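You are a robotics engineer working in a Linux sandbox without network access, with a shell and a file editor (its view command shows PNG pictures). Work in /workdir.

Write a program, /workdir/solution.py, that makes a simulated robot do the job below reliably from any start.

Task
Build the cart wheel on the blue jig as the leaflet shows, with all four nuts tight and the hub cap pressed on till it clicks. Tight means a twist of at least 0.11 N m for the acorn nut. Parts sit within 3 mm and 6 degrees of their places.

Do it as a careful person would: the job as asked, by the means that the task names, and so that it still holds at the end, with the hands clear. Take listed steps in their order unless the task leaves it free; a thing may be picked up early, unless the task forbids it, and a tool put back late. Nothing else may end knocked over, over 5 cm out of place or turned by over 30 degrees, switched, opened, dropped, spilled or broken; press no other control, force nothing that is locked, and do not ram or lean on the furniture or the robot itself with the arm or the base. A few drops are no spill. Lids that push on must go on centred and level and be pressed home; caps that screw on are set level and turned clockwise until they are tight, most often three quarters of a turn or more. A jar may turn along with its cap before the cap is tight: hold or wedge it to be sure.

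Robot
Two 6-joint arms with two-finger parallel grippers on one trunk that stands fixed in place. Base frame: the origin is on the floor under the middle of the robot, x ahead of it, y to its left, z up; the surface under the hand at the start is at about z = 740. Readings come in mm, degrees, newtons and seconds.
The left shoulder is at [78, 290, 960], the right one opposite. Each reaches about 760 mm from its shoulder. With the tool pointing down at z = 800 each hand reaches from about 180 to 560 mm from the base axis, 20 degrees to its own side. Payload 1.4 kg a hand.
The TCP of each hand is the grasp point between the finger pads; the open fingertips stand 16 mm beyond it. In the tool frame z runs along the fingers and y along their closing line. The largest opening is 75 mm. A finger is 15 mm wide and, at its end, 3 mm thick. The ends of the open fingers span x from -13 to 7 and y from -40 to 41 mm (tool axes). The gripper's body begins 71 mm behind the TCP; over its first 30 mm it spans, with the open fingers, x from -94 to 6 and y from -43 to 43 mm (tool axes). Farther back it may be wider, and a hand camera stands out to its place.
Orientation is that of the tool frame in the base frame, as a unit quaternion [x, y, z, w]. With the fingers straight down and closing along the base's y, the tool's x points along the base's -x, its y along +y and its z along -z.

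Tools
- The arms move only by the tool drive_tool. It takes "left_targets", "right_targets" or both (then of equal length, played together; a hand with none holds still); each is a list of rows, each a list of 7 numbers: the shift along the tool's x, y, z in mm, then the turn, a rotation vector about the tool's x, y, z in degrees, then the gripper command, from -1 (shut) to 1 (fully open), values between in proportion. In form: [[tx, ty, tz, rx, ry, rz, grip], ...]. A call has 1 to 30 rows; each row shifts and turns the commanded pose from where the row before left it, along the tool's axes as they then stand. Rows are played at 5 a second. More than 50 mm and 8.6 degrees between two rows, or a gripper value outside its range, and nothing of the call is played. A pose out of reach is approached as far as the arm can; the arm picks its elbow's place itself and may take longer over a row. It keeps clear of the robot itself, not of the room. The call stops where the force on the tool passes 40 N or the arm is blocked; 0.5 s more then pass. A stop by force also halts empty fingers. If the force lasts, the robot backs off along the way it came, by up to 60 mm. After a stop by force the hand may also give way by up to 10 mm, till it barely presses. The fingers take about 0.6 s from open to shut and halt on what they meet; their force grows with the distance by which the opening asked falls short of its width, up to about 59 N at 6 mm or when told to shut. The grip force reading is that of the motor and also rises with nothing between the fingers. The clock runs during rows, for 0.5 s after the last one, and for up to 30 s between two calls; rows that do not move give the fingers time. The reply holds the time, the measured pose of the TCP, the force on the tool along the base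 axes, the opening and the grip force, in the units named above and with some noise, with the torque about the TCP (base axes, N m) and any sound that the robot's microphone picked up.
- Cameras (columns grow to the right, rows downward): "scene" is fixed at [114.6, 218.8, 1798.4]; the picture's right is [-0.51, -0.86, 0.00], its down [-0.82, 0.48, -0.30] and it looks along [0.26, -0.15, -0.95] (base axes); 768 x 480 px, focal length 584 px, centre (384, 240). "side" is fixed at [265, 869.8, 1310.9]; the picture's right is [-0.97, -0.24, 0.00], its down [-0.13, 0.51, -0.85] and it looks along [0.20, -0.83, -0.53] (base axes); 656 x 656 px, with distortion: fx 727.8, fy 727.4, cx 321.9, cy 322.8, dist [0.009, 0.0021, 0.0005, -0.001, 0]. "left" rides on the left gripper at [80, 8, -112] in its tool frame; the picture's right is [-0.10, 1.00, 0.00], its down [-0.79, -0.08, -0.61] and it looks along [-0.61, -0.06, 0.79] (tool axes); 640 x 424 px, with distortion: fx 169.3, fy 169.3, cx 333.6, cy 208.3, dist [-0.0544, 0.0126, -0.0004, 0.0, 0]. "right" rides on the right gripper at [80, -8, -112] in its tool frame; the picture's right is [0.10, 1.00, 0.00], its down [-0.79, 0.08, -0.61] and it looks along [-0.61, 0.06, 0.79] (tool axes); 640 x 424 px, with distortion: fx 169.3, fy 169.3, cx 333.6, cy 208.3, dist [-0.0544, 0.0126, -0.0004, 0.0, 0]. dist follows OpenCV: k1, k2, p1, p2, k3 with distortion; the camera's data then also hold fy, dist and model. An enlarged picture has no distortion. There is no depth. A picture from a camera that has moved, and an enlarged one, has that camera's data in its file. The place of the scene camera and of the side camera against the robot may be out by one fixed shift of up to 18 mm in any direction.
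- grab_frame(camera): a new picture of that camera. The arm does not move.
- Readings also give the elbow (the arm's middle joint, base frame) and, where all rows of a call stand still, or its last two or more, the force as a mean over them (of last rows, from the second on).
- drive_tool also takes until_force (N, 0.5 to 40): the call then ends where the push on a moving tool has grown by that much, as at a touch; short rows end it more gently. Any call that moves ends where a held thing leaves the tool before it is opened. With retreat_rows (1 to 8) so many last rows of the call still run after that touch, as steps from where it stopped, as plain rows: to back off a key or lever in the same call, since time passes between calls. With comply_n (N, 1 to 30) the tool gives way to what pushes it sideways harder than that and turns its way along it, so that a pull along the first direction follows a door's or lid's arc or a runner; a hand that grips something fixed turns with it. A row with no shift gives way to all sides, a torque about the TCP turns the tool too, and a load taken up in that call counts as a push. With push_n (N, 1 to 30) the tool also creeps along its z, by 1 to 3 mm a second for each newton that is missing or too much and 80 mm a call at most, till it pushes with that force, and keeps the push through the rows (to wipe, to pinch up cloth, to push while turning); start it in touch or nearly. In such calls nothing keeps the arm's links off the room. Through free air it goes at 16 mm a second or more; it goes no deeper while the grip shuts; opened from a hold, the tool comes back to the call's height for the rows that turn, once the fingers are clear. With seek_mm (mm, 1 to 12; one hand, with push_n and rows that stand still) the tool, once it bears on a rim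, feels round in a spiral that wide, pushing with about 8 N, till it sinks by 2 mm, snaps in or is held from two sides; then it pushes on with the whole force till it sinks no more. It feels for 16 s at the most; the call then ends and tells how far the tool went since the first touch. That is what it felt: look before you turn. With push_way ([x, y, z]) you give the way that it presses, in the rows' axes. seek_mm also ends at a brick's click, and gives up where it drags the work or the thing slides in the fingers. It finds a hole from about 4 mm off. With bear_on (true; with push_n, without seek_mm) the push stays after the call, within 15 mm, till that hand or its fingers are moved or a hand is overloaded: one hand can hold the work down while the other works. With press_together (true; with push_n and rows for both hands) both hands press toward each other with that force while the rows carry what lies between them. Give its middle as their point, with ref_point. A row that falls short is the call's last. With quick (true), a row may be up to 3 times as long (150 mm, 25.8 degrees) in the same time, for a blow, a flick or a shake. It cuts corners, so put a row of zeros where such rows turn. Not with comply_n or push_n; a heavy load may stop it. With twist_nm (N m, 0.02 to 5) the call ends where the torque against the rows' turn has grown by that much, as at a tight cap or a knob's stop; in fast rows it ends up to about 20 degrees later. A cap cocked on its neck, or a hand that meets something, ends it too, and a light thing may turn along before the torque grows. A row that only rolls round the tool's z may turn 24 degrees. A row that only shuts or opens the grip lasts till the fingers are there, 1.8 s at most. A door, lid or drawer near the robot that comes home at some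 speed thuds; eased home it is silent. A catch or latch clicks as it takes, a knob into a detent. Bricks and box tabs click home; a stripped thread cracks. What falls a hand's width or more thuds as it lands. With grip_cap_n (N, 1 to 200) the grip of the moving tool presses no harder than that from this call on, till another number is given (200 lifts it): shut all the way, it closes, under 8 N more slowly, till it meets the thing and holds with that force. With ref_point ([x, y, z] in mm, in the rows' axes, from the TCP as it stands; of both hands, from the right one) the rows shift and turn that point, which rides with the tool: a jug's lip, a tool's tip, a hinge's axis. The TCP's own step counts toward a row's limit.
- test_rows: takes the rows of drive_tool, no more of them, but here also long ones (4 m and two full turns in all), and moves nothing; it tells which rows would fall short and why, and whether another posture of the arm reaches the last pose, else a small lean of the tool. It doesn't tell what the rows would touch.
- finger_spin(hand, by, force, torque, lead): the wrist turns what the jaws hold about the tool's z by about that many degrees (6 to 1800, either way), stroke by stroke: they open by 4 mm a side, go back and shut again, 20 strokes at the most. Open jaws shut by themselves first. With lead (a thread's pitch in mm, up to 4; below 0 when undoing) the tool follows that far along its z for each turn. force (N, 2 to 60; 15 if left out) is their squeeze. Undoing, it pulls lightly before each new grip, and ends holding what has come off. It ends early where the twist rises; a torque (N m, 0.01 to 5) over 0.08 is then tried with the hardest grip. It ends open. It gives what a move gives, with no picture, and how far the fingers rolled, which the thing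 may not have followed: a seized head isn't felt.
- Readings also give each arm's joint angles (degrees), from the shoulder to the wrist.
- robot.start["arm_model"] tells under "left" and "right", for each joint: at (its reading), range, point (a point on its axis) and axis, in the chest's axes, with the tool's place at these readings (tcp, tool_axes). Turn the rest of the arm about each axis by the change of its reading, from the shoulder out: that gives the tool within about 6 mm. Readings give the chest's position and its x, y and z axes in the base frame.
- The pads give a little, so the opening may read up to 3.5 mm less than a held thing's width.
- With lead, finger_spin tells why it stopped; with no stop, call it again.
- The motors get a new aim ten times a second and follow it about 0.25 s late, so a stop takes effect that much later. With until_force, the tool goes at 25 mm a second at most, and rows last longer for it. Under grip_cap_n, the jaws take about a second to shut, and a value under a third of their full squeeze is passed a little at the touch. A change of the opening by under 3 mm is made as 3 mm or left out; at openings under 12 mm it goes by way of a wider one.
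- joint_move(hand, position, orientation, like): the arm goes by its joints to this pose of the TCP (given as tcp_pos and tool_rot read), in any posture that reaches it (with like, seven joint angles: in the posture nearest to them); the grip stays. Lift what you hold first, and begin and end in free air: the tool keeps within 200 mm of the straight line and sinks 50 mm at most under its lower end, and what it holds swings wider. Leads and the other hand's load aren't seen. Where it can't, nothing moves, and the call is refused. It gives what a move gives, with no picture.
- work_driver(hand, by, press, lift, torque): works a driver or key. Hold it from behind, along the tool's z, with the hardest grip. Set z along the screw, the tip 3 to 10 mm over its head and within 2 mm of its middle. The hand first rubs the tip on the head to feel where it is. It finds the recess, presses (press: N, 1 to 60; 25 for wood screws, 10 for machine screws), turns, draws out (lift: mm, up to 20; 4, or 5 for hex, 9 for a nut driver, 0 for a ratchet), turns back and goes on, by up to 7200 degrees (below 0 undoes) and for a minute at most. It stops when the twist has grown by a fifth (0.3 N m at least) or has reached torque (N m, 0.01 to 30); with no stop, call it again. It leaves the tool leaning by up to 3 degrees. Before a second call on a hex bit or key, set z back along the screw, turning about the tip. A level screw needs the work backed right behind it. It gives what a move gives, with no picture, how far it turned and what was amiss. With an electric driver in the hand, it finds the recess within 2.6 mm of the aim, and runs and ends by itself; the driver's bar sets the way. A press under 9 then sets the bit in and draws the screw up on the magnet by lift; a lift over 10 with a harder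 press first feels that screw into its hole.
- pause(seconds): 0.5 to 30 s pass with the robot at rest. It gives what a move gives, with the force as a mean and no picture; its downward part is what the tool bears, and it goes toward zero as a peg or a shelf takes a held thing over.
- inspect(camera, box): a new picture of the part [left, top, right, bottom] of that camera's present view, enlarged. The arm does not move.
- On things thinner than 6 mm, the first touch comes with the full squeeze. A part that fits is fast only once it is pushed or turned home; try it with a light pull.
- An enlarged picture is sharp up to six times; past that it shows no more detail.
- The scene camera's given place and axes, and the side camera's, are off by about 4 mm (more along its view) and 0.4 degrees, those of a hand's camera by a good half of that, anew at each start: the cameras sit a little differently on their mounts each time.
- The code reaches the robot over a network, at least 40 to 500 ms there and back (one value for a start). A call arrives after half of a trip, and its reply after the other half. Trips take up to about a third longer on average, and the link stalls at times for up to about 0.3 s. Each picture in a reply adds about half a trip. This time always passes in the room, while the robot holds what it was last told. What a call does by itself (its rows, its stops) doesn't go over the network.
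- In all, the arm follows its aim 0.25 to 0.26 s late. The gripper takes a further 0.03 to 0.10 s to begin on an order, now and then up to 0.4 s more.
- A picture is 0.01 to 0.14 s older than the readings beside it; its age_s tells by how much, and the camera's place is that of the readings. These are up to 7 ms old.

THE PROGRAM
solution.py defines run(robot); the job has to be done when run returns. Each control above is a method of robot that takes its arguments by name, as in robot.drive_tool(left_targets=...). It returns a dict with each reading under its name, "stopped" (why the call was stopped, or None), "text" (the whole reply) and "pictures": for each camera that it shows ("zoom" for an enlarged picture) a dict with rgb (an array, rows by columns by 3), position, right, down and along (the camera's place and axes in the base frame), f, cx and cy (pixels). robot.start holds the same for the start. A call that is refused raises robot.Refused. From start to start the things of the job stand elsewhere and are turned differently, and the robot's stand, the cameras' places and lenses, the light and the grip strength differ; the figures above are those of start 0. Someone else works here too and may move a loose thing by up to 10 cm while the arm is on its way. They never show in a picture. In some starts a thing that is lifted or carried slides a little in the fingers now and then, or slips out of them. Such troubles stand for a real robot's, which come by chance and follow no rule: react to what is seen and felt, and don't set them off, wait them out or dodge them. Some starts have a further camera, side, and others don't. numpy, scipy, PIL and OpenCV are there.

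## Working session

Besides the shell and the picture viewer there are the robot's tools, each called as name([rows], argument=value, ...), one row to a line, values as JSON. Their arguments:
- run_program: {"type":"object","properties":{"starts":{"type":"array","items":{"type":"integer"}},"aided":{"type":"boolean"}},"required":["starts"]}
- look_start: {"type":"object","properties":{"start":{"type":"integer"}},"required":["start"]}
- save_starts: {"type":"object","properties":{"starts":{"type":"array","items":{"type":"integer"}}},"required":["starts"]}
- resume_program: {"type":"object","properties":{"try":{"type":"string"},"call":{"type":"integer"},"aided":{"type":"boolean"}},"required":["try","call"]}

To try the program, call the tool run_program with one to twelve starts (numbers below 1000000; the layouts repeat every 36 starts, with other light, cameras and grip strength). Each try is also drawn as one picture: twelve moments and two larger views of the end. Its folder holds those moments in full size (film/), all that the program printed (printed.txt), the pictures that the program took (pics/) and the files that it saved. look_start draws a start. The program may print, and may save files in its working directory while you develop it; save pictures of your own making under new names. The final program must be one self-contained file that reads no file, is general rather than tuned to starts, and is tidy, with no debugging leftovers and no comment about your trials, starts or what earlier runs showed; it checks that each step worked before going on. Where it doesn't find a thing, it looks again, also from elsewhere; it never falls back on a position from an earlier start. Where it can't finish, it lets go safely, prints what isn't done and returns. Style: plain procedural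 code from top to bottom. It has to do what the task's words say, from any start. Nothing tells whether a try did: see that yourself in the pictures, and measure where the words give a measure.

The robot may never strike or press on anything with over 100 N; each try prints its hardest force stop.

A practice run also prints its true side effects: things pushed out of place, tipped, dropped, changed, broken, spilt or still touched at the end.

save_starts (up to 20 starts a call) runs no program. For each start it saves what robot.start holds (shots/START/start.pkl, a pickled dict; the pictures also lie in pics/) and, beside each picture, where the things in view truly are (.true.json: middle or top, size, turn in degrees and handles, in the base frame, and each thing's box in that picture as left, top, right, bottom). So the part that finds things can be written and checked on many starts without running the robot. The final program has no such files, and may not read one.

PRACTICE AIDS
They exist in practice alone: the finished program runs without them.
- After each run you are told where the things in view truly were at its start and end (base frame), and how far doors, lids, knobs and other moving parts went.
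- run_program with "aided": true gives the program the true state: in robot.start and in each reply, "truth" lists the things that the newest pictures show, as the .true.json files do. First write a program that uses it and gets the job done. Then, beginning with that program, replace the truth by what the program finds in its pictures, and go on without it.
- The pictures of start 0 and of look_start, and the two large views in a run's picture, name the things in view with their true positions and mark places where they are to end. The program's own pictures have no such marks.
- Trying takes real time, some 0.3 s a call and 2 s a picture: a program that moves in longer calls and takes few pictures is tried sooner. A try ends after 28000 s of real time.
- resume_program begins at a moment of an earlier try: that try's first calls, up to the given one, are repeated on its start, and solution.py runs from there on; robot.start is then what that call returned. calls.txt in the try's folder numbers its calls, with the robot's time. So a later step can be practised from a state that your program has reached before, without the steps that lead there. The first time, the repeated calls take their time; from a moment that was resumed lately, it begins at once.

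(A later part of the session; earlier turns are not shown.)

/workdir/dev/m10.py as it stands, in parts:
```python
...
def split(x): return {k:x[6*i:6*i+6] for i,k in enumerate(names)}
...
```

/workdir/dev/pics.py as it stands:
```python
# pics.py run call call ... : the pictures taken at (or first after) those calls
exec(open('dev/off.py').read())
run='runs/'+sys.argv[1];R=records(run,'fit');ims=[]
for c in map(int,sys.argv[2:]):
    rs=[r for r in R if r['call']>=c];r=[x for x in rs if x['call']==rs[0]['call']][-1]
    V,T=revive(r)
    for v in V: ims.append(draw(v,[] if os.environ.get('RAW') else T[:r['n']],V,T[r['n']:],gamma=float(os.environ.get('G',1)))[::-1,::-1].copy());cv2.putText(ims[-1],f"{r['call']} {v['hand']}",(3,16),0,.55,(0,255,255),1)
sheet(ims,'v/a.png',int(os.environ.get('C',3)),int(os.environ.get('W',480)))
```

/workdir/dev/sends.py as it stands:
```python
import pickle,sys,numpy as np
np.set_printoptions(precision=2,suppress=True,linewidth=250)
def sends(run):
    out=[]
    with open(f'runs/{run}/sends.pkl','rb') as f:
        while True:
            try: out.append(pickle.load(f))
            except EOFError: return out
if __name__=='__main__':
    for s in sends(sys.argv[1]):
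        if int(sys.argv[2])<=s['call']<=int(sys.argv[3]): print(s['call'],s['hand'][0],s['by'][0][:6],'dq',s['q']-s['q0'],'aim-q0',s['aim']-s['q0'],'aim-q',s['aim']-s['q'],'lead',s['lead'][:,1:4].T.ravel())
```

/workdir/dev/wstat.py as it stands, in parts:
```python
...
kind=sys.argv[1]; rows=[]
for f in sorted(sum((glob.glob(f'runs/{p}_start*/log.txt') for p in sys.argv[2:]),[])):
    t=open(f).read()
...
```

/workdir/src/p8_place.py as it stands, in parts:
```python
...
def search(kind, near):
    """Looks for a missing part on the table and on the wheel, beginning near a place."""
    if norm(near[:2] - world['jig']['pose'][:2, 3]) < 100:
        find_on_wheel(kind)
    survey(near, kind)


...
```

```bash
cd /workdir && for d in runs/*; do f=$d/log.txt; [ -f $f ] && grep -H -A1 "left the tool" $f | grep -v "^--" | sed 's/  */ /g; s/runs\///; s/\/log.txt//' | cut -c1-170; done; echo; grep -H "SLIP" runs/*/log.txt | sed 's/  */ /g' | cut -c1-150; echo; grep -H "slipped" runs/*/printed.txt | cut -c1-150
```

```text
020_start8:[498|654s] >> stopped in row 11 (right hand): the held thing left the tool; the commanded pose is now the measured one
020_start8-[500|654s] sight 56 [('upp', 0.37, 104), ('tyr', 0.55, 147), ('whi', 0.23, 417)] [-0. -0. 0. 0. 0. -0.] [-1.35 -3.6 0.05] [-0.21 0.38 0.41]
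022_start8:[494|646s] >> stopped in row 5 (right hand): the held thing left the tool; the commanded pose is now the measured one
022_start8-[494|646s] TROUBLE slipped
023_start8:[575|776s] >> stopped in row 5 (right hand): the held thing left the tool; the commanded pose is now the measured one
023_start8-[575|776s] TROUBLE slipped
035_start8:[886|1373s] >> stopped in row 13 (right hand): the held thing left the tool; the commanded pose is now the measured one
035_start8-[886|1373s] TROUBLE slipped
039_start10:[395|640s] >> stopped in row 7 (left hand): the held thing left the tool; the commanded pose is now the measured one
039_start10-[395|640s] TROUBLE slipped
039_start2:[370|562s] >> stopped in row 6 (right hand): the held thing left the tool; the commanded pose is now the measured one
039_start2-[370|562s] TROUBLE slipped
039_start4:[395|521s] >> stopped in row 6 (right hand): the held thing left the tool; the commanded pose is now the measured one
039_start4-[395|521s] TROUBLE slipped
042_start10:[388|623s] >> stopped in row 6 (left hand): the held thing left the tool; the commanded pose is now the measured one
042_start10-[388|623s] SLIP [441.89 449.84 766.05]
042_start13:[519|759s] >> stopped in row 3 (left hand): the held thing left the tool; the commanded pose is now the measured one
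042_start13-[519|759s] SLIP [629.95 191.24 814.73]
042_start4:[594|795s] >> stopped in row 7 (left hand): the held thing left the tool; the commanded pose is now the measured one
042_start4-[594|795s] SLIP [528.25 16.74 795.53]
042_start4:[792|1072s] >> stopped in row 3 (left hand): the held thing left the tool; the commanded pose is now the measured one
042_start4-[792|1072s] closed 0.00 [-3.52 0.11 -0.98 -0.48 0.11 -1.48] [0. 0. 0.2]
044_start0:[600|696s] >> stopped in row 4 (left hand): the held thing left the tool; the commanded pose is now the measured one
044_start0-[600|696s] SLIP [615.14 208.35 777.67]
044_start10:[580|920s] >> stopped in row 15 (right hand): the held thing left the tool; the commanded pose is now the measured one
044_start10-[580|920s] SLIP [518.75 29.65 855.11]
044_start11:[717|1038s] >> stopped in row 9 (left hand): the held thing left the tool; the commanded pose is now the measured one
044_start11-[717|1038s] SLIP [601.66 133.89 843.9 ]
044_start16:[538|664s] >> stopped in row 5 (left hand): the held thing left the tool; the commanded pose is now the measured one
044_start16-[538|664s] SLIP [449.03 267.72 858.34]
044_start16:[714|864s] >> stopped in row 1 (left hand): the held thing left the tool; the commanded pose is now the measured one
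044_start16-[714|864s] closed 0.00 [ 1.11 -0.31 -1.49 0.48 0.22 -0.4 ] [ 0.1 -0.4 0.7]
044_start17:[599|703s] >> stopped in row 6 (left hand): the held thing left the tool; the commanded pose is now the measured one
044_start17-[599|703s] SLIP [539.76 23.39 793.99]
044_start17:[670|794s] >> stopped in row 5 (right hand): the held thing left the tool; the commanded pose is now the measured one
044_start17-[670|794s] SLIP [466.47 42.71 814.81]
044_start2:[647|1004s] >> stopped in row 4 (left hand): the held thing left the tool; the commanded pose is now the measured one
044_start2-[647|1004s] SLIP [617.63 187.35 776.87]
044_start4:[670|828s] >> stopped in row 3 (left hand): the held thing left the tool; the commanded pose is now the measured one
044_start4-[670|828s] SLIP [601.42 173.6 765.64]
045_start4:[258|351s] >> stopped in row 4 (left hand): the held thing left the tool; the commanded pose is now the measured one
045_start4-[258|351s] SLIP
052_start39:[400|663s] >> stopped in row 6 (right hand): the held thing left the tool; the commanded pose is now the measured one
052_start39-[400|663s] SLIP [ 386.99 -157.57 854.31]
052_start41:[348|457s] >> stopped in row 7 (left hand): the held thing left the tool; the commanded pose is now the measured one
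052_start41-[348|457s] SLIP [617.44 376.26 851.94]
052_start52:[661|873s] >> stopped in row 10 (left hand): the held thing left the tool; the commanded pose is now the measured one
052_start52-[666|879s] identify [439.55 432.98 742. ] [('seal', 0.16, 86), ('spacer', 0.21, 68), ('washer', 0.53, 36)]
052_start55:[560|670s] >> stopped in row 5 (right hand): the held thing left the tool; the commanded pose is now the measured one
052_start55-[560|670s] SLIP [ 612.21 -128.89 860.71]

runs/042_start10/log.txt:[388|623s] SLIP [441.89 449.84 766.05]
runs/042_start13/log.txt:[519|759s] SLIP [629.95 191.24 814.73]
runs/042_start4/log.txt:[594|795s] SLIP [528.25 16.74 795.53]
runs/044_start0/log.txt:[600|696s] SLIP [615.14 208.35 777.67]
runs/044_start10/log.txt:[580|920s] SLIP [518.75 29.65 855.11]
runs/044_start11/log.txt:[717|1038s] SLIP [601.66 133.89 843.9 ]
runs/044_start16/log.txt:[538|664s] SLIP [449.03 267.72 858.34]
runs/044_start16/log.txt:[787|974s] SLIP [464.93 30.48 827.64]
runs/044_start17/log.txt:[599|703s] SLIP [539.76 23.39 793.99]
runs/044_start17/log.txt:[649|765s] SLIP [469.77 43.68 824.44]
runs/044_start17/log.txt:[670|794s] SLIP [466.47 42.71 814.81]
runs/044_start2/log.txt:[647|1004s] SLIP [617.63 187.35 776.87]
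runs/044_start4/log.txt:[670|828s] SLIP [601.42 173.6 765.64]
runs/045_start4/log.txt:[258|351s] SLIP
runs/052_start39/log.txt:[400|663s] SLIP [ 386.99 -157.57 854.31]
runs/052_start41/log.txt:[348|457s] SLIP [617.44 376.26 851.94]
runs/052_start55/log.txt:[560|670s] SLIP [ 612.21 -128.89 860.71]

runs/042_start10/printed.txt:the upper bearing has slipped out of the fingers
runs/042_start13/printed.txt:the washer has slipped out of the fingers
runs/042_start4/printed.txt:the washer has slipped out of the fingers
runs/044_start0/printed.txt:the washer has slipped out of the fingers
runs/044_start10/printed.txt:the white rim half has slipped out of the fingers
runs/044_start11/printed.txt:the washer has slipped out of the fingers
runs/044_start16/printed.txt:the tyre has slipped out of the fingers
runs/044_start17/printed.txt:the washer has slipped out of the fingers
runs/044_start17/printed.txt:the washer has slipped out of the fingers
runs/044_start2/printed.txt:the washer has slipped out of the fingers
runs/044_start4/printed.txt:the washer has slipped out of the fingers
runs/052_start39/printed.txt:the red rim half has slipped out of the fingers
runs/052_start41/printed.txt:the spacer has slipped out of the fingers
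runs/052_start55/printed.txt:the white rim half has slipped out of the fingers
```

```bash
cd /workdir && for d in runs/*; do f=$d/log.txt; [ -f $f ] && echo -n "$(basename $d):$(grep -c ' STEP ' $f) "; done; echo; cat runs/052_start41/calls.txt | sed -n '1,5p' | cut -c1-200
```

```text
011_start13:0 011_start3:0 011_start8:0 012_start12:0 012_start3:0 012_start8:0 013_start0:0 013_start2:0 013_start8:0 014_start0:0 015_start0:0 016_start0:0 017_start8:6 018_start8:0 019_start8:4 020_start8:3 021_start8:1 022_start8:1 023_start8:0 024_start8:0 025_start8:0 026_start8:2 027_start8:1 028_start8:4 029_start8:0 030_start8:0 031_start8:0 032_start8:0 033_start8:0 034_start8:0 035_start8:1 036_start8:0 037_start8:0 038_start8:2 039_start0:14 039_start1:14 039_start10:6 039_start11:3 039_start12:7 039_start2:7 039_start3:14 039_start4:7 039_start5:2 039_start6:14 039_start7:14 039_start9:13 040_start2:0 041_start8:1 042_start10:15 042_start11:11 042_start12:20 042_start13:13 042_start14:15 042_start15:20 042_start16:11 042_start17:19 042_start2:14 042_start4:12 042_start5:20 042_start9:14 043_start12:0 043_start13:0 043_start2:0 043_start5:0 044_start0:13 044_start10:10 044_start11:13 044_start13:20 044_start14:13 044_start16:14 044_start17:20 044_start18:13 044_start19:20 044_start2:14 044_start4:14 044_start9:20 045_start0:0 045_start11:0 045_start14:0 045_start16:0 045_start18:0 045_start4:0 046_start0:7 046_start10:20 046_start11:20 046_start14:20 046_start16:14 046_start18:20 046_start2:20 046_start3:20 046_start4:20 046_start6:20 046_start7:20 046_start8:20 049_start0:1 050_start0:0 051_start0:0 052_start37:20 052_start39:20 052_start41:6 052_start42:20 052_start44:20 052_start45:20 052_start48:20 052_start49:20 052_start51:20 052_start52:20 052_start53:20 052_start55:20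 
1 3.0 s drive_tool
2 5.1 s drive_tool
3 5.2 s inspect
4 9.0 s drive_tool
5 11.1 s drive_tool
```

```bash
cd /workdir && seg(){ W=${4:-170} ./lg $1 | awk -F'[][|]' -v a=$2 -v b=$3 '$2>=a && $2<=b'; }; seg 052_start53 680 720; echo ......; seg 052_start53 745 830 | grep -v " sight " 
```

```text
[680|970s] sight 413 [('whi', 0.97, 253), ('was', 0.87, 31)] [-0.02 0.05 0.03 0.01 0.01 -0.] [-0.56 0.03 -1.07] [0.01 -0.02 0.01]
[680|970s] lead 4 [-1.39 0.78 4.63 0.83 0.46 1.44] [-0.2 0.1 9.7]
[683|974s] sight 415 [('whi', 0.96, 253), ('was', 0.87, 31)] [-0.04 0.1 0.07 0.23 0.12 -0.] [-0.66 0.42 -0.66] [0.03 0.13 0.01]
[683|974s] lead 7 [-1.44 0.81 4.64 0.85 0.74 1.44] [1.2 -0.8 12.4]
[686|977s] sight 417 [('whi', 0.97, 253), ('was', 0.86, 31)] [-0. 0.03 0.05 -0.04 -0.01 0.] [-0.52 0.37 -0.93] [0.09 -0.03 -0.17]
[686|977s] lead 10 [-1.47 0.83 4.68 0.68 0.63 1.49] [0.6 -0.8 16.2]
[689|981s] sight 419 [('tyr', 0.87, 102), ('whi', 0.96, 253), ('was', 0.97, 31)] [0.03 -0.06 -0.07 0.03 0.02 -0.] [-0.85 0.51 -0.58] [-0.08 -0.1 0.03]
[689|981s] lead 13 [-1.41 0.85 4.57 0.59 0.75 1.41] [-5.1 2.8 17.8]
[692|984s] sight 421 [('tyr', 0.84, 102), ('whi', 0.96, 253), ('was', 0.94, 31)] [-0.01 0.03 0.01 0.17 0.09 -0.] [-0.93 0.32 -1.44] [0.09 0.12 0.03]
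[692|984s] lead 16 [-1.45 0.86 4.56 0.51 0.96 1.45] [1.2 0.3 22.3]
[695|988s] sight 423 [('tyr', 0.86, 105), ('whi', 0.97, 253), ('was', 0.9, 31)] [0.01 -0.02 -0.02 -0.03 -0.01 0.] [-2. 0.46 -1.44] [0.17 -0.08 -0.14]
[695|988s] lead 19 [-1.46 0.87 4.53 0.26 0.82 1.48] [2.7 0.1 24.3]
[698|992s] sight 425 [('tyr', 0.83, 102), ('whi', 0.97, 253), ('was', 0.84, 32)] [-0.05 0.09 0.12 -0.22 -0.1 0.] [-0.54 0.61 -0.51] [0.06 0.1 -0.13]
[698|992s] lead 22 [-1.5 0.86 4.6 0.08 0.61 1.49] [2.4 0.2 27.6]
[701|995s] sight 428 [('tyr', 0.88, 107), ('whi', 0.97, 255), ('was', 0.9, 31)] [0.19 -0.42 -0.38 -0.16 -0.08 0.] [-3.45 -0.12 -4.74] [0.27 0.04 -0.26]
[701|995s] lead 25 [-1.1 0.63 4.23 -0.01 0.63 1.61] [-1.8 1.9 28.2]
[702|999s] JUMP [5.97 -1.55 12.87] 63.50
[704|999s] UNSURE [('left', 0.4011250436306, 345), ('right', 0.8373979330062866, 274)]
[704|999s] sight 432 [('whi', 0.75, 265), ('was', 0.37, 30)] [-0. 0. -0. -0. 0. 0.] [-0.33 -0.15 0.56]
[704|999s] AGAIN [4.87 -0.92 17.1 -0.62 -0.81 1.7]
[707|1002s] UNSURE [('left', 0.3321513533592224, 347), ('right', 0.8274766802787781, 274)]
[707|1002s] sight 436 [('whi', 0.69, 264), ('was', 0.37, 31)] [-0. 0. -0. -0. 0. 0.] [-0.13 -0.03 0.05]
[710|1007s] line 3 7.83 [1.93 -0.19 1.83 -0.48 -0.22 -0.]
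[712|1007s] UNSURE [('left', 0.3793092668056488, 345), ('right', 0.8552606701850891, 275)]
[712|1007s] sight 440 [('whi', 0.68, 264), ('was', 0.37, 31)] [-0. 0. -0. -0. 0. 0.] [0.32 0.04 -0.01]
[715|1012s] line 3 7.77 [2.53 0.55 1.77 -0.69 0.18 -0.]
[717|1012s] UNSURE [('left', 0.39068156480789185, 349), ('right', 0.8428828120231628, 274)]
[717|1012s] sight 444 [('whi', 0.73, 273), ('was', 0.37, 31)] [-0. 0. -0. -0. 0. 0.] [-0.05 -0.1 0.18]
[719|1016s] line 2 7.76 [2.93 0.17 1.76 -1.22 0.62 -0.]
......
[747|1044s] UNSURE [('left', 0.3489132821559906, 354), ('right', 0.8266739249229431, 283)]
[750|1049s] line 3 7.79 [2.58 -0.42 1.79 -1.74 -0.79 -0.01]
[752|1049s] UNSURE [('left', 0.4076477885246277, 352), ('right', 0.8289933800697327, 278)]
[755|1054s] line 3 7.99 [2.08 -0.57 1.99 -1.73 -0.27 -0.01]
[757|1054s] UNSURE [('left', 0.31964680552482605, 332), ('right', 0.836534857749939, 282)]
[759|1058s] line 2 8.08 [2.01 -0.69 2.08 -1.92 -0.18 -0.02]
[761|1058s] UNSURE [('left', 0.3374893069267273, 340), ('right', 0.8227208256721497, 287)]
[761|1058s] line 0 8.08 [2.01 -0.69 2.08 -1.92 -0.18 -0.02]
[764|1061s] UNSURE [('left', 0.3976118266582489, 341), ('right', 0.8384677767753601, 287)]
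[764|1061s] enter [4.04 -2.1 17.78 -1.93 0.06 7.77] [-4.9 4.4 4.4]
[767|1065s] UNSURE [('left', 0.41152673959732056, 359), ('right', 0.8365620970726013, 276)]
[770|1070s] line 3 8.94 [1.98 -0.43 2.94 -1.51 -0.2 -0.01]
[772|1070s] UNSURE [('left', 0.3760664761066437, 352), ('right', 0.8225114345550537, 277)]
[775|1075s] line 3 7.92 [1.9 -0.55 1.92 -1.77 -0.03 -0.01]
[777|1075s] UNSURE [('left', 0.340989351272583, 342), ('right', 0.8323987722396851, 285)]
[779|1079s] line 2 8.07 [1.57 -0.8 2.07 -2.09 0.21 -0.02]
[781|1079s] UNSURE [('left', 0.3732064664363861, 337), ('right', 0.8488068580627441, 288)]
[781|1079s] line 0 8.07 [1.57 -0.8 2.07 -2.09 0.21 -0.02]
[784|1083s] UNSURE [('left', 0.3761236071586609, 336), ('right', 0.8373878598213196, 289)]
[784|1083s] enter [3.69 -2.06 17.68 -2.08 0.43 7.28] [-5.8 5.1 4.7]
[787|1086s] UNSURE [('left', 0.38486015796661377, 358), ('right', 0.8481079339981079, 277)]
[790|1091s] line 3 8.00 [2.52 0.77 2. -1.9 0.16 -0.02]
[792|1091s] UNSURE [('left', 0.35836061835289, 343), ('right', 0.8196701407432556, 282)]
[795|1096s] line 3 7.90 [2.21 -0.33 1.9 -1.63 -0. -0.01]
[797|1096s] UNSURE [('left', 0.3936346471309662, 353), ('right', 0.8568850755691528, 278)]
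[799|1100s] line 2 7.97 [3.44 0.48 1.97 -0.96 -0.63 -0.]
[801|1100s] UNSURE [('left', 0.3686538338661194, 342), ('right', 0.860434889793396, 281)]
[801|1100s] line 0 7.97 [3.44 0.48 1.97 -0.96 -0.63 -0.]
[804|1103s] UNSURE [('left', 0.380874365568161, 330), ('right', 0.8404188752174377, 276)]
[804|1103s] enter [5.05 -1.06 17.66 -1.01 -0.45 6.7] [-3.7 3.5 4.3]
[807|1107s] UNSURE [('left', 0.3805016875267029, 365), ('right', 0.8536101579666138, 275)]
[810|1112s] line 3 7.76 [1.73 -1.13 1.76 -1.45 -0.36 -0.01]
[812|1112s] UNSURE [('left', 0.3986278772354126, 352), ('right', 0.8387009501457214, 281)]
[815|1117s] line 3 7.89 [2.07 -0.8 1.89 -1.51 -0.34 -0.01]
[817|1117s] UNSURE [('left', 0.37993812561035156, 352), ('right', 0.817997395992279, 279)]
[819|1121s] line 2 7.74 [2.02 -0.78 1.74 -1.69 -0.26 -0.01]
[821|1121s] UNSURE [('left', 0.3846244215965271, 331), ('right', 0.8104413151741028, 281)]
[821|1121s] line 0 7.74 [2.02 -0.78 1.74 -1.69 -0.26 -0.01]
[824|1124s] UNSURE [('left', 0.3374130129814148, 341), ('right', 0.8168426156044006, 282)]
[824|1124s] enter [3.98 -2.35 17.78 -1.72 -0.17 4.29] [-1.3 1.6 4.7]
[824|1124s] PUT BACK the washer does not go into its place
[826|1131s] ASIDE [336.88 521.65 740.] 289
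```

```bash
cd /workdir && seg(){ W=${4:-170} ./lg $1 | awk -F'[][|]' -v a=$2 -v b=$3 '$2>=a && $2<=b'; }; seg 052_start45 425 475 | grep -v " sight "; echo ......; seg 052_start45 735 845 | grep -v " sight " 
```

```text
[430|543s] line 2 5.35 [-0.88 0.43 0. -0.16 -0.09 0.]
[433|544s] line 1 5.87 [-0.66 0.16 0. -0.16 -0.34 -0.]
[435|544s] line 0 4.89 [-0.29 0.13 0. -0.11 -0.4 -0.]
[438|547s] enter [-0.2 0.28 15.73 0.2 0.16 0.14] [-2.2 1. 1.4]
[439|549s] lead 1 [0.4 -0.09 11.65 0.01 -0.15 0.17] [1.6 -0.3 6.7]
[442|552s] lead 1 [0.47 -0.06 11.91 0.09 -0.12 0.19] [-1.2 0.5 6.5]
[445|554s] lead 4 [0.42 -0.07 11.93 0.14 -0.13 0.19] [1. -0.9 10.9]
[448|557s] lead 7 [1.02 -0.35 9.21 -0.06 -0.51 0.19] [-1.6 1.5 12.]
[451|560s] lead 10 [0.79 -0.18 8.95 0.02 -0.34 0.2] [-3. 0.1 12.5]
[454|563s] lead 13 [1.22 -0.46 8.41 -0.06 -0.51 0.21] [-2.9 1.6 16.7]
[455|564s] >> stopped in row 3 (left hand): the force on the tool passed its limit at 40 N (the readings are from after the stop); the commanded pose is now the measured 
[457|564s] lead 16 [0.45 -0.07 4.59 0.08 -0.26 0.24] [-1.1 0.9 2.6]
[462|570s] RESTS upper bearing [-0.02 0.39 4.64 0.11 -0.5 0.24] 0.95
[473|583s] press 5.00 [-2.68 1.7 -1.87 0.34 1.26 1.05] [2.1 -1.4 12.9]
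[474|585s] press 10.00 [-3.27 2.04 -5.27 0.32 1.21 1.04] [0.8 -0.9 15.3]
[475|588s] press 15.00 [-3.35 2.09 -7.62 0.31 1.19 1.05] [0.3 0.3 19.9]
......
[736|896s] line 3 15.08 [3.76 2.18 9.08 1.18 -1.41 0.]
[741|899s] line 3 7.98 [-2.6 -1.5 1.98 -0.21 0.07 -0.]
[745|902s] line 2 9.20 [2.96 1.57 3.2 0.39 -1.21 0.01]
[747|902s] line 0 10.12 [3.44 1.57 4.12 0.24 -1.43 0.01]
[750|904s] enter [7.99 3.88 13.21 0.83 -1.47 1.94] [-4.7 -1.7 0.2]
[756|910s] line 3 5.63 [0.77 1.31 0. 0.78 0.67 -0.]
[761|914s] line 3 9.60 [0.15 -0.18 3.6 0.26 1.69 0.01]
[765|917s] line 2 11.67 [2.99 1.32 5.67 0.3 0.87 0.]
[767|917s] line 0 12.03 [2.46 1.83 6.03 0.59 0.97 0.]
[770|919s] enter [8.33 5.12 10.18 0.1 1.28 -0.37] [-7.7 -4. -1.4]
[776|925s] line 3 5.56 [1.07 0.59 0. 0.17 1.38 0.01]
[781|929s] line 3 11.86 [3.51 1.99 5.86 1.17 0.8 -0.]
[785|932s] line 2 10.14 [3.87 1.73 4.14 1.25 0.45 -0.01]
[787|932s] line 0 10.80 [2.99 1.58 4.8 2.23 0.39 -0.02]
[790|934s] enter [5.16 3.28 7.8 1.56 1.21 -1.27] [-8.2 -4. -0.7]
[796|940s] line 3 7.50 [3.07 2.16 1.5 1.54 0.27 -0.01]
[801|944s] line 3 9.14 [2.89 1.74 3.14 1.4 -0.34 -0.01]
[805|946s] line 2 9.34 [4.71 1.69 3.34 1.22 -0.42 -0.]
[807|946s] line 0 9.39 [4.36 1.49 3.39 0.84 -0.31 -0.]
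[810|949s] enter [8.45 3.7 11.76 0.85 -0.25 2.45] [-7.8 -4. -1.2]
[815|954s] line 2 3.11 [-0.2 -0.1 0. -0.25 0.86 0.]
[819|956s] line 2 6.18 [0.52 -0.05 0.18 0.05 0.79 0.]
[822|958s] line 1 7.35 [0.52 0.36 1.35 0.36 1.16 0.]
[824|958s] line 0 8.76 [0.93 -0.22 2.76 0.83 0.89 -0.]
[827|961s] enter [3.84 1.73 8.03 1.08 1.24 -1.8] [-7. -2.5 0.4]
[831|965s] line 1 2.36 [0.46 -0.24 0. 1.28 0.8 -0.01]
[833|965s] line 0 2.60 [-0.16 0.1 0. 1.62 0.89 -0.01]
[836|968s] enter [2.82 1.47 13.28 0.64 0.64 -0.15] [-5.2 -2.1 0.9]
[836|968s] PUT BACK the nut does not go into its place
[844|984s] identify [373.29 -286.35 752.] [('lower bearing', 0.33, 94), ('upper bearing', 0.21, 115), ('nut', 0.83, 62), ('bolt', 0.48, 44)]
[844|984s] grasp nut ((-1.1424110302995907), 'right', (23.584206183342012), 30, 0)
```

```bash
cd /workdir && RAW=1 C=4 W=400 python dev/pics.py 052_start53 674 677 698 701 704 707 764 824; seg(){ W=${4:-170} ./lg $1 | awk -F'[][|]' -v a=$2 -v b=$3 '$2>=a && $2<=b'; }; seg 052_start53 640 680 | grep -v " sight "; seg 052_start53 824 880 | grep -v " sight "; seg 052_start45 700 738 | grep -v " sight "; python dev/sends.py 052_start45 725 752 | cut -c1-170
```

```text
[641|916s] lead 1 [-0.93 0.53 0.55 0.93 0.29 -1.12] [-0.4 -0.1 3.7]
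[646|923s] RESTS washer [-0.42 0.45 -0.01 -0.07 0.27 -1.16] 0.77
[646|923s] CHECKPOINT 12 real 1065 cpu 79
[646|923s] STEP 12 ('washer', (-28.28, -28.28))
[646|923s] grasp washer ((-4.610845409559432), 'left', (-64.03924537665785), 18, 0)
[648|930s] find_again washer 0.84 68 [0.73 -1.85 -2.07 -0. 0.03 -0.]
[648|930s] grasp washer ((-4.982779326484001), 'left', (-64.03924537665785), 18, 0)
[650|933s] find_again washer 0.88 77 [0.11 -2.11 -0.48 -0.06 0.17 -0.]
[653|936s] find_again washer 0.89 82 [-0.1 0.07 -0.38 -0.08 0.11 -0.]
[659|944s] at grasp [1.17 2.06 4.57]
[660|947s] closed 17.00 [0.3 0.9 4.08] [-2.5 0. -0.2]
[662|949s] in hand 17.00 0.95 64 [0.21 -0.44 0.17 -0.41 -0.16 0.] [0.2 1. -2.6]
[669|960s] line 1 6.64 [-0.04 -0.67 0.64 -0.02 -0.76 0.]
[671|960s] line 0 6.16 [-0.32 0.17 0.16 0.26 -0.43 0.]
[674|963s] enter [-1.49 0.9 5.61 1. 0.7 1.3] [-4.6 3.3 1.4]
[677|967s] lead 1 [-1.32 0.8 4.59 0.86 0.43 1.3] [1.7 -1.1 8.]
[680|970s] lead 4 [-1.39 0.78 4.63 0.83 0.46 1.44] [-0.2 0.1 9.7]
[824|1124s] UNSURE [('left', 0.3374130129814148, 341), ('right', 0.8168426156044006, 282)]
[824|1124s] enter [3.98 -2.35 17.78 -1.72 -0.17 4.29] [-1.3 1.6 4.7]
[824|1124s] PUT BACK the washer does not go into its place
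[826|1131s] ASIDE [336.88 521.65 740.] 289
[834|1147s] identify [336.39 520.59 742.] [('seal', 0.19, 83), ('spacer', 0.4, 65), ('washer', 0.79, 34)]
[834|1147s] grasp washer ((-4.345800637907187), 'left', (40), 18, 0)
[836|1152s] find_again washer 0.87 70 [-1.36 0.2 -1.42 -0.04 0.03 0.]
[836|1152s] grasp washer ((-4.334648266472024), 'left', (40), 18, 0)
[838|1155s] find_again washer 0.89 80 [0.35 0.14 -0.1 0.11 0.28 0.]
[841|1158s] find_again washer 0.91 81 [1.28 0.07 0.89 0.26 0.1 0.]
[844|1162s] find_again washer 0.86 83 [-0.83 -0.18 -1.26 0.2 0.29 0.]
[844|1162s] landed [-0.75 -0.35 0.02]
[844|1162s] at grasp [-0.75 -0.35 0.02]
[845|1165s] closed 16.80 [-0.68 -2.49 0.52] [-4.6 -3.7 3.5]
[847|1167s] in hand 16.80 0.97 71 [0.18 0.2 0.15 0.2 -0.25 0.] [0.4 -0.8 -2.4]
[857|1183s] line 3 7.49 [0.63 -1.09 1.49 -0.26 -1.22 -0.01]
[859|1183s] line 0 7.17 [0.58 -0.57 1.17 -0.16 -1.21 -0.01]
[862|1186s] enter [0.42 -0.92 11.48 0.28 -0.49 0.48] [-0.7 0.4 0.9]
[865|1191s] enter [-1.77 0.51 0.88 0.89 0.44 0.38] [-3.7 2.8 0.7]
[870|1198s] RESTS washer [-1.16 -0. -0.37 0.64 -0.16 0.45] 0.94
[870|1198s] CHECKPOINT 13 real 2375 cpu 109
[870|1198s] STEP 13 ('washer', (-28.28, 28.28))
[870|1198s] grasp washer ((-3.2902876530950897), 'left', (60.960754623342154), 18, 0)
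[872|1205s] find_again washer 0.78 68 [-1.58 -0.89 -2. 0.19 0.05 -0.]
[872|1205s] grasp washer ((-3.2753622635879642), 'left', (60.960754623342154), 18, 0)
[874|1208s] find_again washer 0.88 78 [0.47 0.12 -0.37 0.06 0.13 -0.]
[877|1211s] find_again washer 0.91 82 [0.22 0.07 1.27 0.3 0.15 0.]
[877|1211s] at grasp [0.9 0.21 1.75]
[878|1215s] closed 17.00 [-1.29 2.79 0.83] [3.4 -0.8 -0.1]
[880|1217s] in hand 17.00 0.96 71 [-0.77 -1.44 -1.3 0.44 -0.12 0.] [-0.2 0.1 -3.]
[702|852s] lead 1 [-0.71 0.33 2.43 0.56 1.19 0.85] [1.4 -0.6 6.5]
[707|858s] RESTS washer [-0.38 0.05 -0.19 0.23 -0.28 0.87] 0.88
[707|858s] CHECKPOINT 14 real 1110 cpu 89
[707|858s] STEP 14 ('nut', (28.28, -28.28))
[707|858s] grasp nut ((-1.1767280712769048), 'right', (23.712071690716186), 30, 0)
[709|862s] find_again nut 0.70 99 [2.2 1.98 -1.12 -0.09 -0.18 0.86]
[709|862s] grasp nut ((-1.1249389691846394), 'right', (24.574394211781936), 30, 0)
[712|866s] find_again nut 0.71 115 [1.33 0.22 0.12 -0.34 -0.26 -0.71]
[717|871s] find_again nut 0.72 128 [-0.7 0. 0.05 -0.25 -0.34 0.42]
[723|877s] at grasp [-0.97 -1.16 0.43]
[724|879s] closed 12.90 [-0.94 -1.09 0.43] [0. 1.8 -0.8]
[726|881s] in hand 12.90 0.76 66 [0.97 0.61 0.4 -0.12 0.35 0.45] [-0.7 0.5 -2.6]
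[736|896s] line 3 15.08 [3.76 2.18 9.08 1.18 -1.41 0.]
725 r follow dq [ 0.02 -6.45 -0.98  7.38 -0.1  -0.15] aim-q0 [-1.07 -9.28 -2.37 10.37 -1.65 -2.04] aim-q [-1.09 -2.83 -1.39  2.99 -1.55 -1.89] lead [-3.02 -0.64 -1.04  0.
727 l follow dq [-19.5   -6.9    3.73   6.94   7.38  12.14] aim-q0 [-19.73  -9.02   2.71   7.54   8.03  13.13] aim-q [-0.23 -2.13 -1.02  0.6   0.65  0.99] lead [-2.38  1.
728 r follow dq [  29.94   48.75 -101.77   59.37  -10.66  -23.8 ] aim-q0 [  30.45   48.63 -100.2    59.22  -12.02  -25.57] aim-q [ 0.51 -0.12  1.58 -0.15 -1.37 -1.77] lea
731 r follow dq [ 0.63  1.89  3.11 -4.07  0.48  0.52] aim-q0 [ 1.17  1.17  5.27 -4.68  0.64  0.91] aim-q [ 0.54 -0.71  2.16 -0.61  0.16  0.39] lead [-2.87 -0.41 -1.06  1.
734 r nudge dq [ 0.55  0.17 -0.19 -0.12  1.06  0.75] aim-q0 [ 1.05 -1.73  0.32 -0.71  1.35  0.86] aim-q [ 0.5  -1.89  0.51 -0.59  0.29  0.1 ] lead [-2.92 -0.53 -0.9   1.5
735 r nudge dq [-0.26 -0.03 -0.32 -0.1  -0.01  0.65] aim-q0 [-0.25 -1.73  0.32 -0.84 -0.68  0.83] aim-q [ 0.   -1.7   0.64 -0.74 -0.66  0.18] lead [-2.92 -0.53 -0.9   1.5
736 r nudge dq [-0.06  0.   -1.79  0.    0.02 -0.14] aim-q0 [-0.25 -1.73  0.32 -0.77 -0.68 -0.86] aim-q [-0.19 -1.73  2.11 -0.77 -0.69 -0.72] lead [-2.92 -0.53 -0.9   1.5
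739 r nudge dq [-0.04  0.45  0.    1.24 -0.05 -1.04] aim-q0 [-0.25  0.47  0.32  2.69 -0.68 -2.54] aim-q [-0.21  0.02  0.32  1.45 -0.62 -1.5 ] lead [-2.92 -0.53 -0.9   1.5
740 r nudge dq [-0.02  0.61 -0.5   0.11 -0.66 -2.47] aim-q0 [-0.25  0.22  0.32  0.7  -1.92 -3.88] aim-q [-0.24 -0.38  0.83  0.6  -1.26 -1.42] lead [-2.83 -0.31 -0.9   1.5
741 r nudge dq [-0.01 -0.03 -0.19  1.36 -0.06  0.96] aim-q0 [-0.25 -1.59  0.32  2.37 -0.61  1.3 ] aim-q [-0.24 -1.56  0.51  1.01 -0.55  0.34] lead [-2.84 -0.34 -0.9   1.5
744 r nudge dq [-0.02  0.21 -0.39 -0.49  0.15  0.  ] aim-q0 [-0.25 -0.07  0.32 -1.49  0.5  -0.64] aim-q [-0.23 -0.29  0.72 -1.    0.34 -0.65] lead [-2.84 -0.34 -0.9   1.5
745 r nudge dq [-0.04  0.4  -0.86  0.04 -0.16 -1.44] aim-q0 [-0.25 -0.09  0.32  0.35 -0.61 -3.12] aim-q [-0.22 -0.48  1.18  0.31 -0.45 -1.67] lead [-2.84 -0.34 -0.9   1.5
748 r sink dq [ 0.02  1.29 -1.47  0.25  0.01 -0.09] aim-q0 [-0.25  0.97  0.32  0.35 -0.61 -0.66] aim-q [-0.27 -0.31  1.79  0.1  -0.62 -0.57] lead [-2.86 -0.4  -0.9   1.54
751 r follow dq [ 0.29 -0.56  1.82 -0.96  0.54  2.11] aim-q0 [ 0.59 -4.42  4.38 -1.18  0.9   2.44] aim-q [ 0.3  -3.86  2.55 -0.22  0.36  0.33] lead [-2.86 -0.4  -0.9   1.
```

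View /workdir/v/a.png

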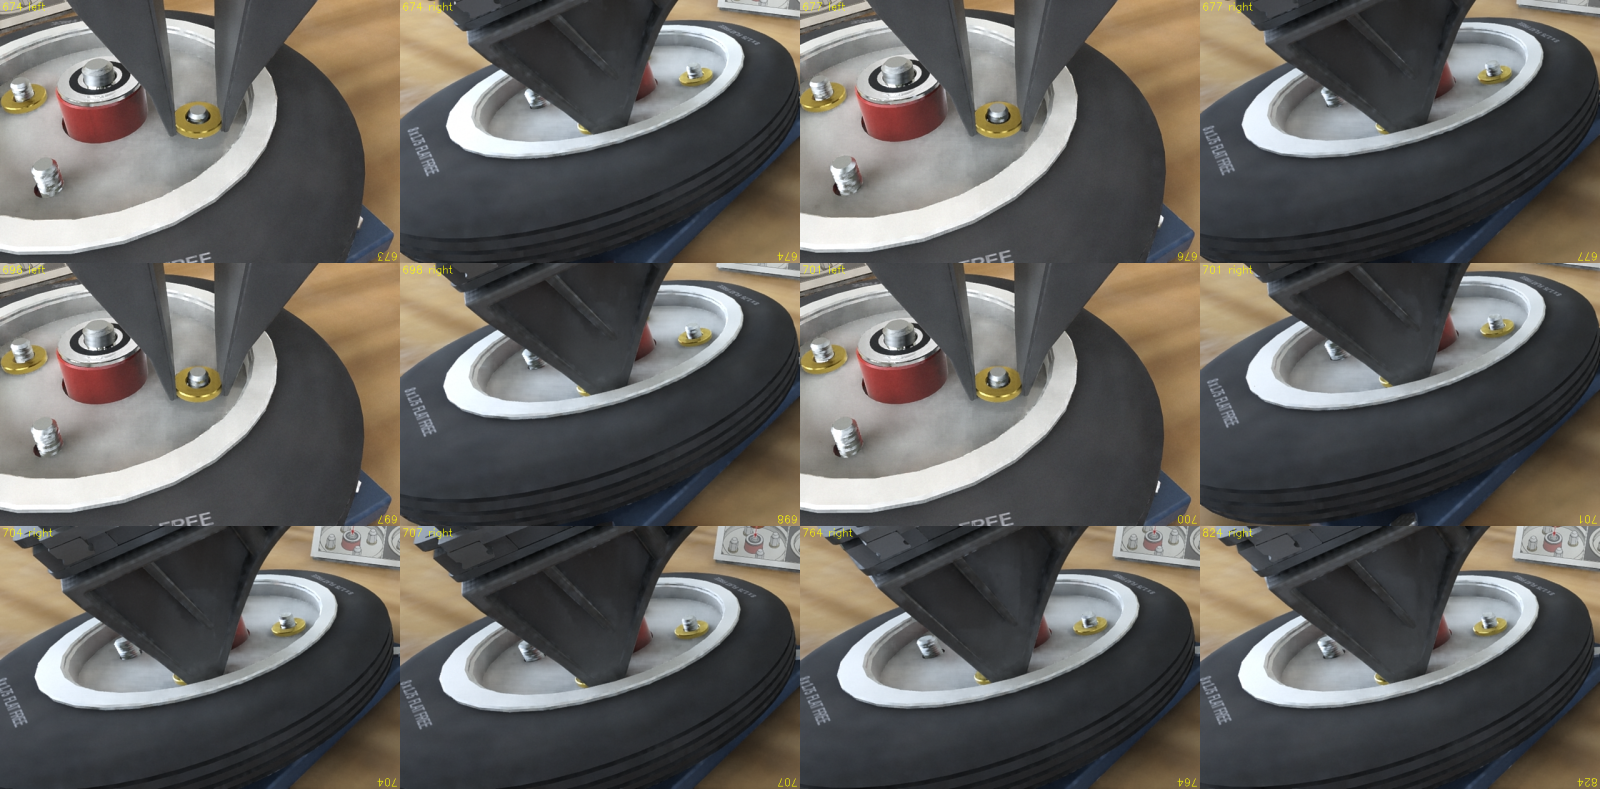

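```bash
cd /workdir && cat > dev/pushes.py <<'E'
import re,glob,sys,collections
out=collections.defaultdict(list)
for f in sorted(sum((glob.glob(f'runs/{p}_*/log.txt') for p in sys.argv[1:]),[])):
    kind=None;seq=[]
    for l in open(f):
        m=re.search(r"STEP \d+ \('([a-z ]+)'",l)
        if m: kind=m[1];seq=[]
        m=re.search(r"lead (\d+) \[([^\]]+)\]",l)
        if m: seq.append((int(m[1]),float(m[2].split()[2])))
        m=re.search(r"RESTS [a-z ]+ \[([^\]]+)\]",l)
        if m:
            if seq: out[kind].append((seq[-1][0],seq[-1][1],float(m[1].split()[2]),f[5:-8].replace('start','')))
            seq=[]
for k,v in out.items():
    print(k,len(v),collections.Counter(x[0] for x in v)); print('    ',[x for x in v if x[0]>4])
E
python dev/pushes.py 044 046 052
```

```text
lower bearing 36 Counter({13: 26, 10: 7, 16: 2, 1: 1})
     [(10, 0.76, 0.74, '044_0'), (13, 0.41, 0.35, '044_10'), (10, 0.75, 0.61, '044_11'), (13, 0.33, 0.31, '044_13'), (13, 0.47, 0.41, '044_14'), (10, 0.76, 1.11, '044_16'), (16, 0.6, 0.62, '044_17'), (13, 0.4, 0.38, '044_18'), (13, 0.38, 0.36, '044_19'), (13, 0.34, 0.32, '044_2'), (13, 0.65, 0.5, '044_4'), (13, 0.48, 1.13, '044_9'), (13, 0.38, 0.36, '046_0'), (13, 0.38, 0.33, '046_10'), (10, 0.4, 0.37, '046_11'), (13, 0.37, 0.32, '046_14'), (13, 0.36, 0.31, '046_16'), (13, 0.33, 0.32, '046_18'), (13, 0.39, 0.36, '046_2'), (13, 0.41, 0.36, '046_3'), (16, 0.49, 0.46, '046_4'), (13, 0.34, 0.34, '046_6'), (13, 0.45, 0.37, '046_7'), (10, 0.58, 0.43, '046_8'), (13, 0.42, 0.43, '052_37'), (13, 0.44, 0.35, '052_39'), (13, 0.48, 0.45, '052_41'), (13, 0.46, 0.36, '052_44'), (13, 0.36, 0.39, '052_45'), (10, 0.43, 0.4, '052_48'), (13, 0.4, 0.32, '052_49'), (10, 0.5, 0.45, '052_51'), (13, 0.38, 0.34, '052_52'), (13, 0.55, 0.52, '052_53'), (13, 0.48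, 0.38, '052_55')]
spacer 35 Counter({1: 35})
     []
red rim half 36 Counter({1: 33, 7: 1, 31: 1, 19: 1})
     [(7, 0.12, 0.22, '044_2'), (31, 4.79, 5.03, '046_0'), (19, -1.54, 4.92, '046_0')]
upper bearing 34 Counter({13: 22, 16: 8, 10: 4})
     [(13, 5.19, 5.22, '044_0'), (13, 5.25, 5.14, '044_10'), (13, 4.36, 4.21, '044_11'), (13, 6.09, 6.01, '044_13'), (10, 7.31, 7.68, '044_14'), (13, 7.06, 6.98, '044_16'), (13, 7.14, 7.36, '044_17'), (16, 6.53, 6.34, '044_18'), (16, 5.07, 5.31, '044_19'), (13, 5.33, 5.21, '044_2'), (13, 6.27, 6.2, '044_4'), (16, 5.32, 5.56, '044_9'), (13, 6.19, 6.15, '046_10'), (13, 6.26, 6.06, '046_11'), (13, 5.55, 5.31, '046_14'), (16, 4.8, 4.87, '046_16'), (13, 6.59, 6.49, '046_18'), (13, 6.05, 6.0, '046_2'), (13, 5.85, 5.84, '046_3'), (13, 5.55, 5.46, '046_4'), (16, 6.03, 5.83, '046_6'), (13, 5.74, 5.94, '046_7'), (10, 7.17, 6.99, '046_8'), (13, 7.54, 6.02, '052_37'), (13, 6.39, 6.36, '052_39'), (13, 5.09, 5.12, '052_42'), (10, 7.05, 6.95, '052_44'), (16, 4.59, 4.64, '052_45'), (13, 4.35, 4.38, '052_48'), (13, 5.9, 5.73, '052_49'), (13, 5.74, 5.57, '052_51'), (16, 4.85, 4.79, '052_52'), (16, 6.4, 6.29, '052_53'), (10, 7.26, 7.12, '052_55')]
tyre 33 Counter({1: 33})
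     []
white rim half 26 Counter({1: 26})
     []
washer 76 Counter({1: 71, 4: 1, 19: 1, 31: 1, 10: 1, 25: 1})
     [(19, 3.21, 0.34, '046_16'), (31, 4.24, -0.42, '046_7'), (10, 4.27, 0.12, '046_8'), (25, 4.23, -0.37, '052_53')]
bolt 28 Counter({1: 24, 13: 1, 7: 1, 10: 1, 4: 1})
     [(13, 0.02, -0.03, '044_18'), (7, 0.17, 0.02, '046_4'), (10, 0.17, 0.05, '046_8')]
seal 25 Counter({4: 8, 10: 6, 7: 5, 13: 3, 1: 3})
     [(10, 0.15, 0.12, '044_13'), (13, -0.01, -0.03, '044_17'), (13, 0.19, 0.21, '044_19'), (10, 0.03, -0.02, '044_9'), (7, 0.19, 0.11, '046_10'), (10, 0.08, 0.07, '046_18'), (13, 0.02, 0.23, '046_7'), (7, 0.4, 0.45, '046_8'), (7, 0.3, 0.29, '052_37'), (7, 0.76, 0.84, '052_42'), (10, 0.38, 0.37, '052_44'), (7, 0.29, 0.22, '052_49'), (10, 0.4, 0.41, '052_51'), (10, -0.09, -0.05, '052_53')]
cap 25 Counter({1: 24, 4: 1})
     []
```

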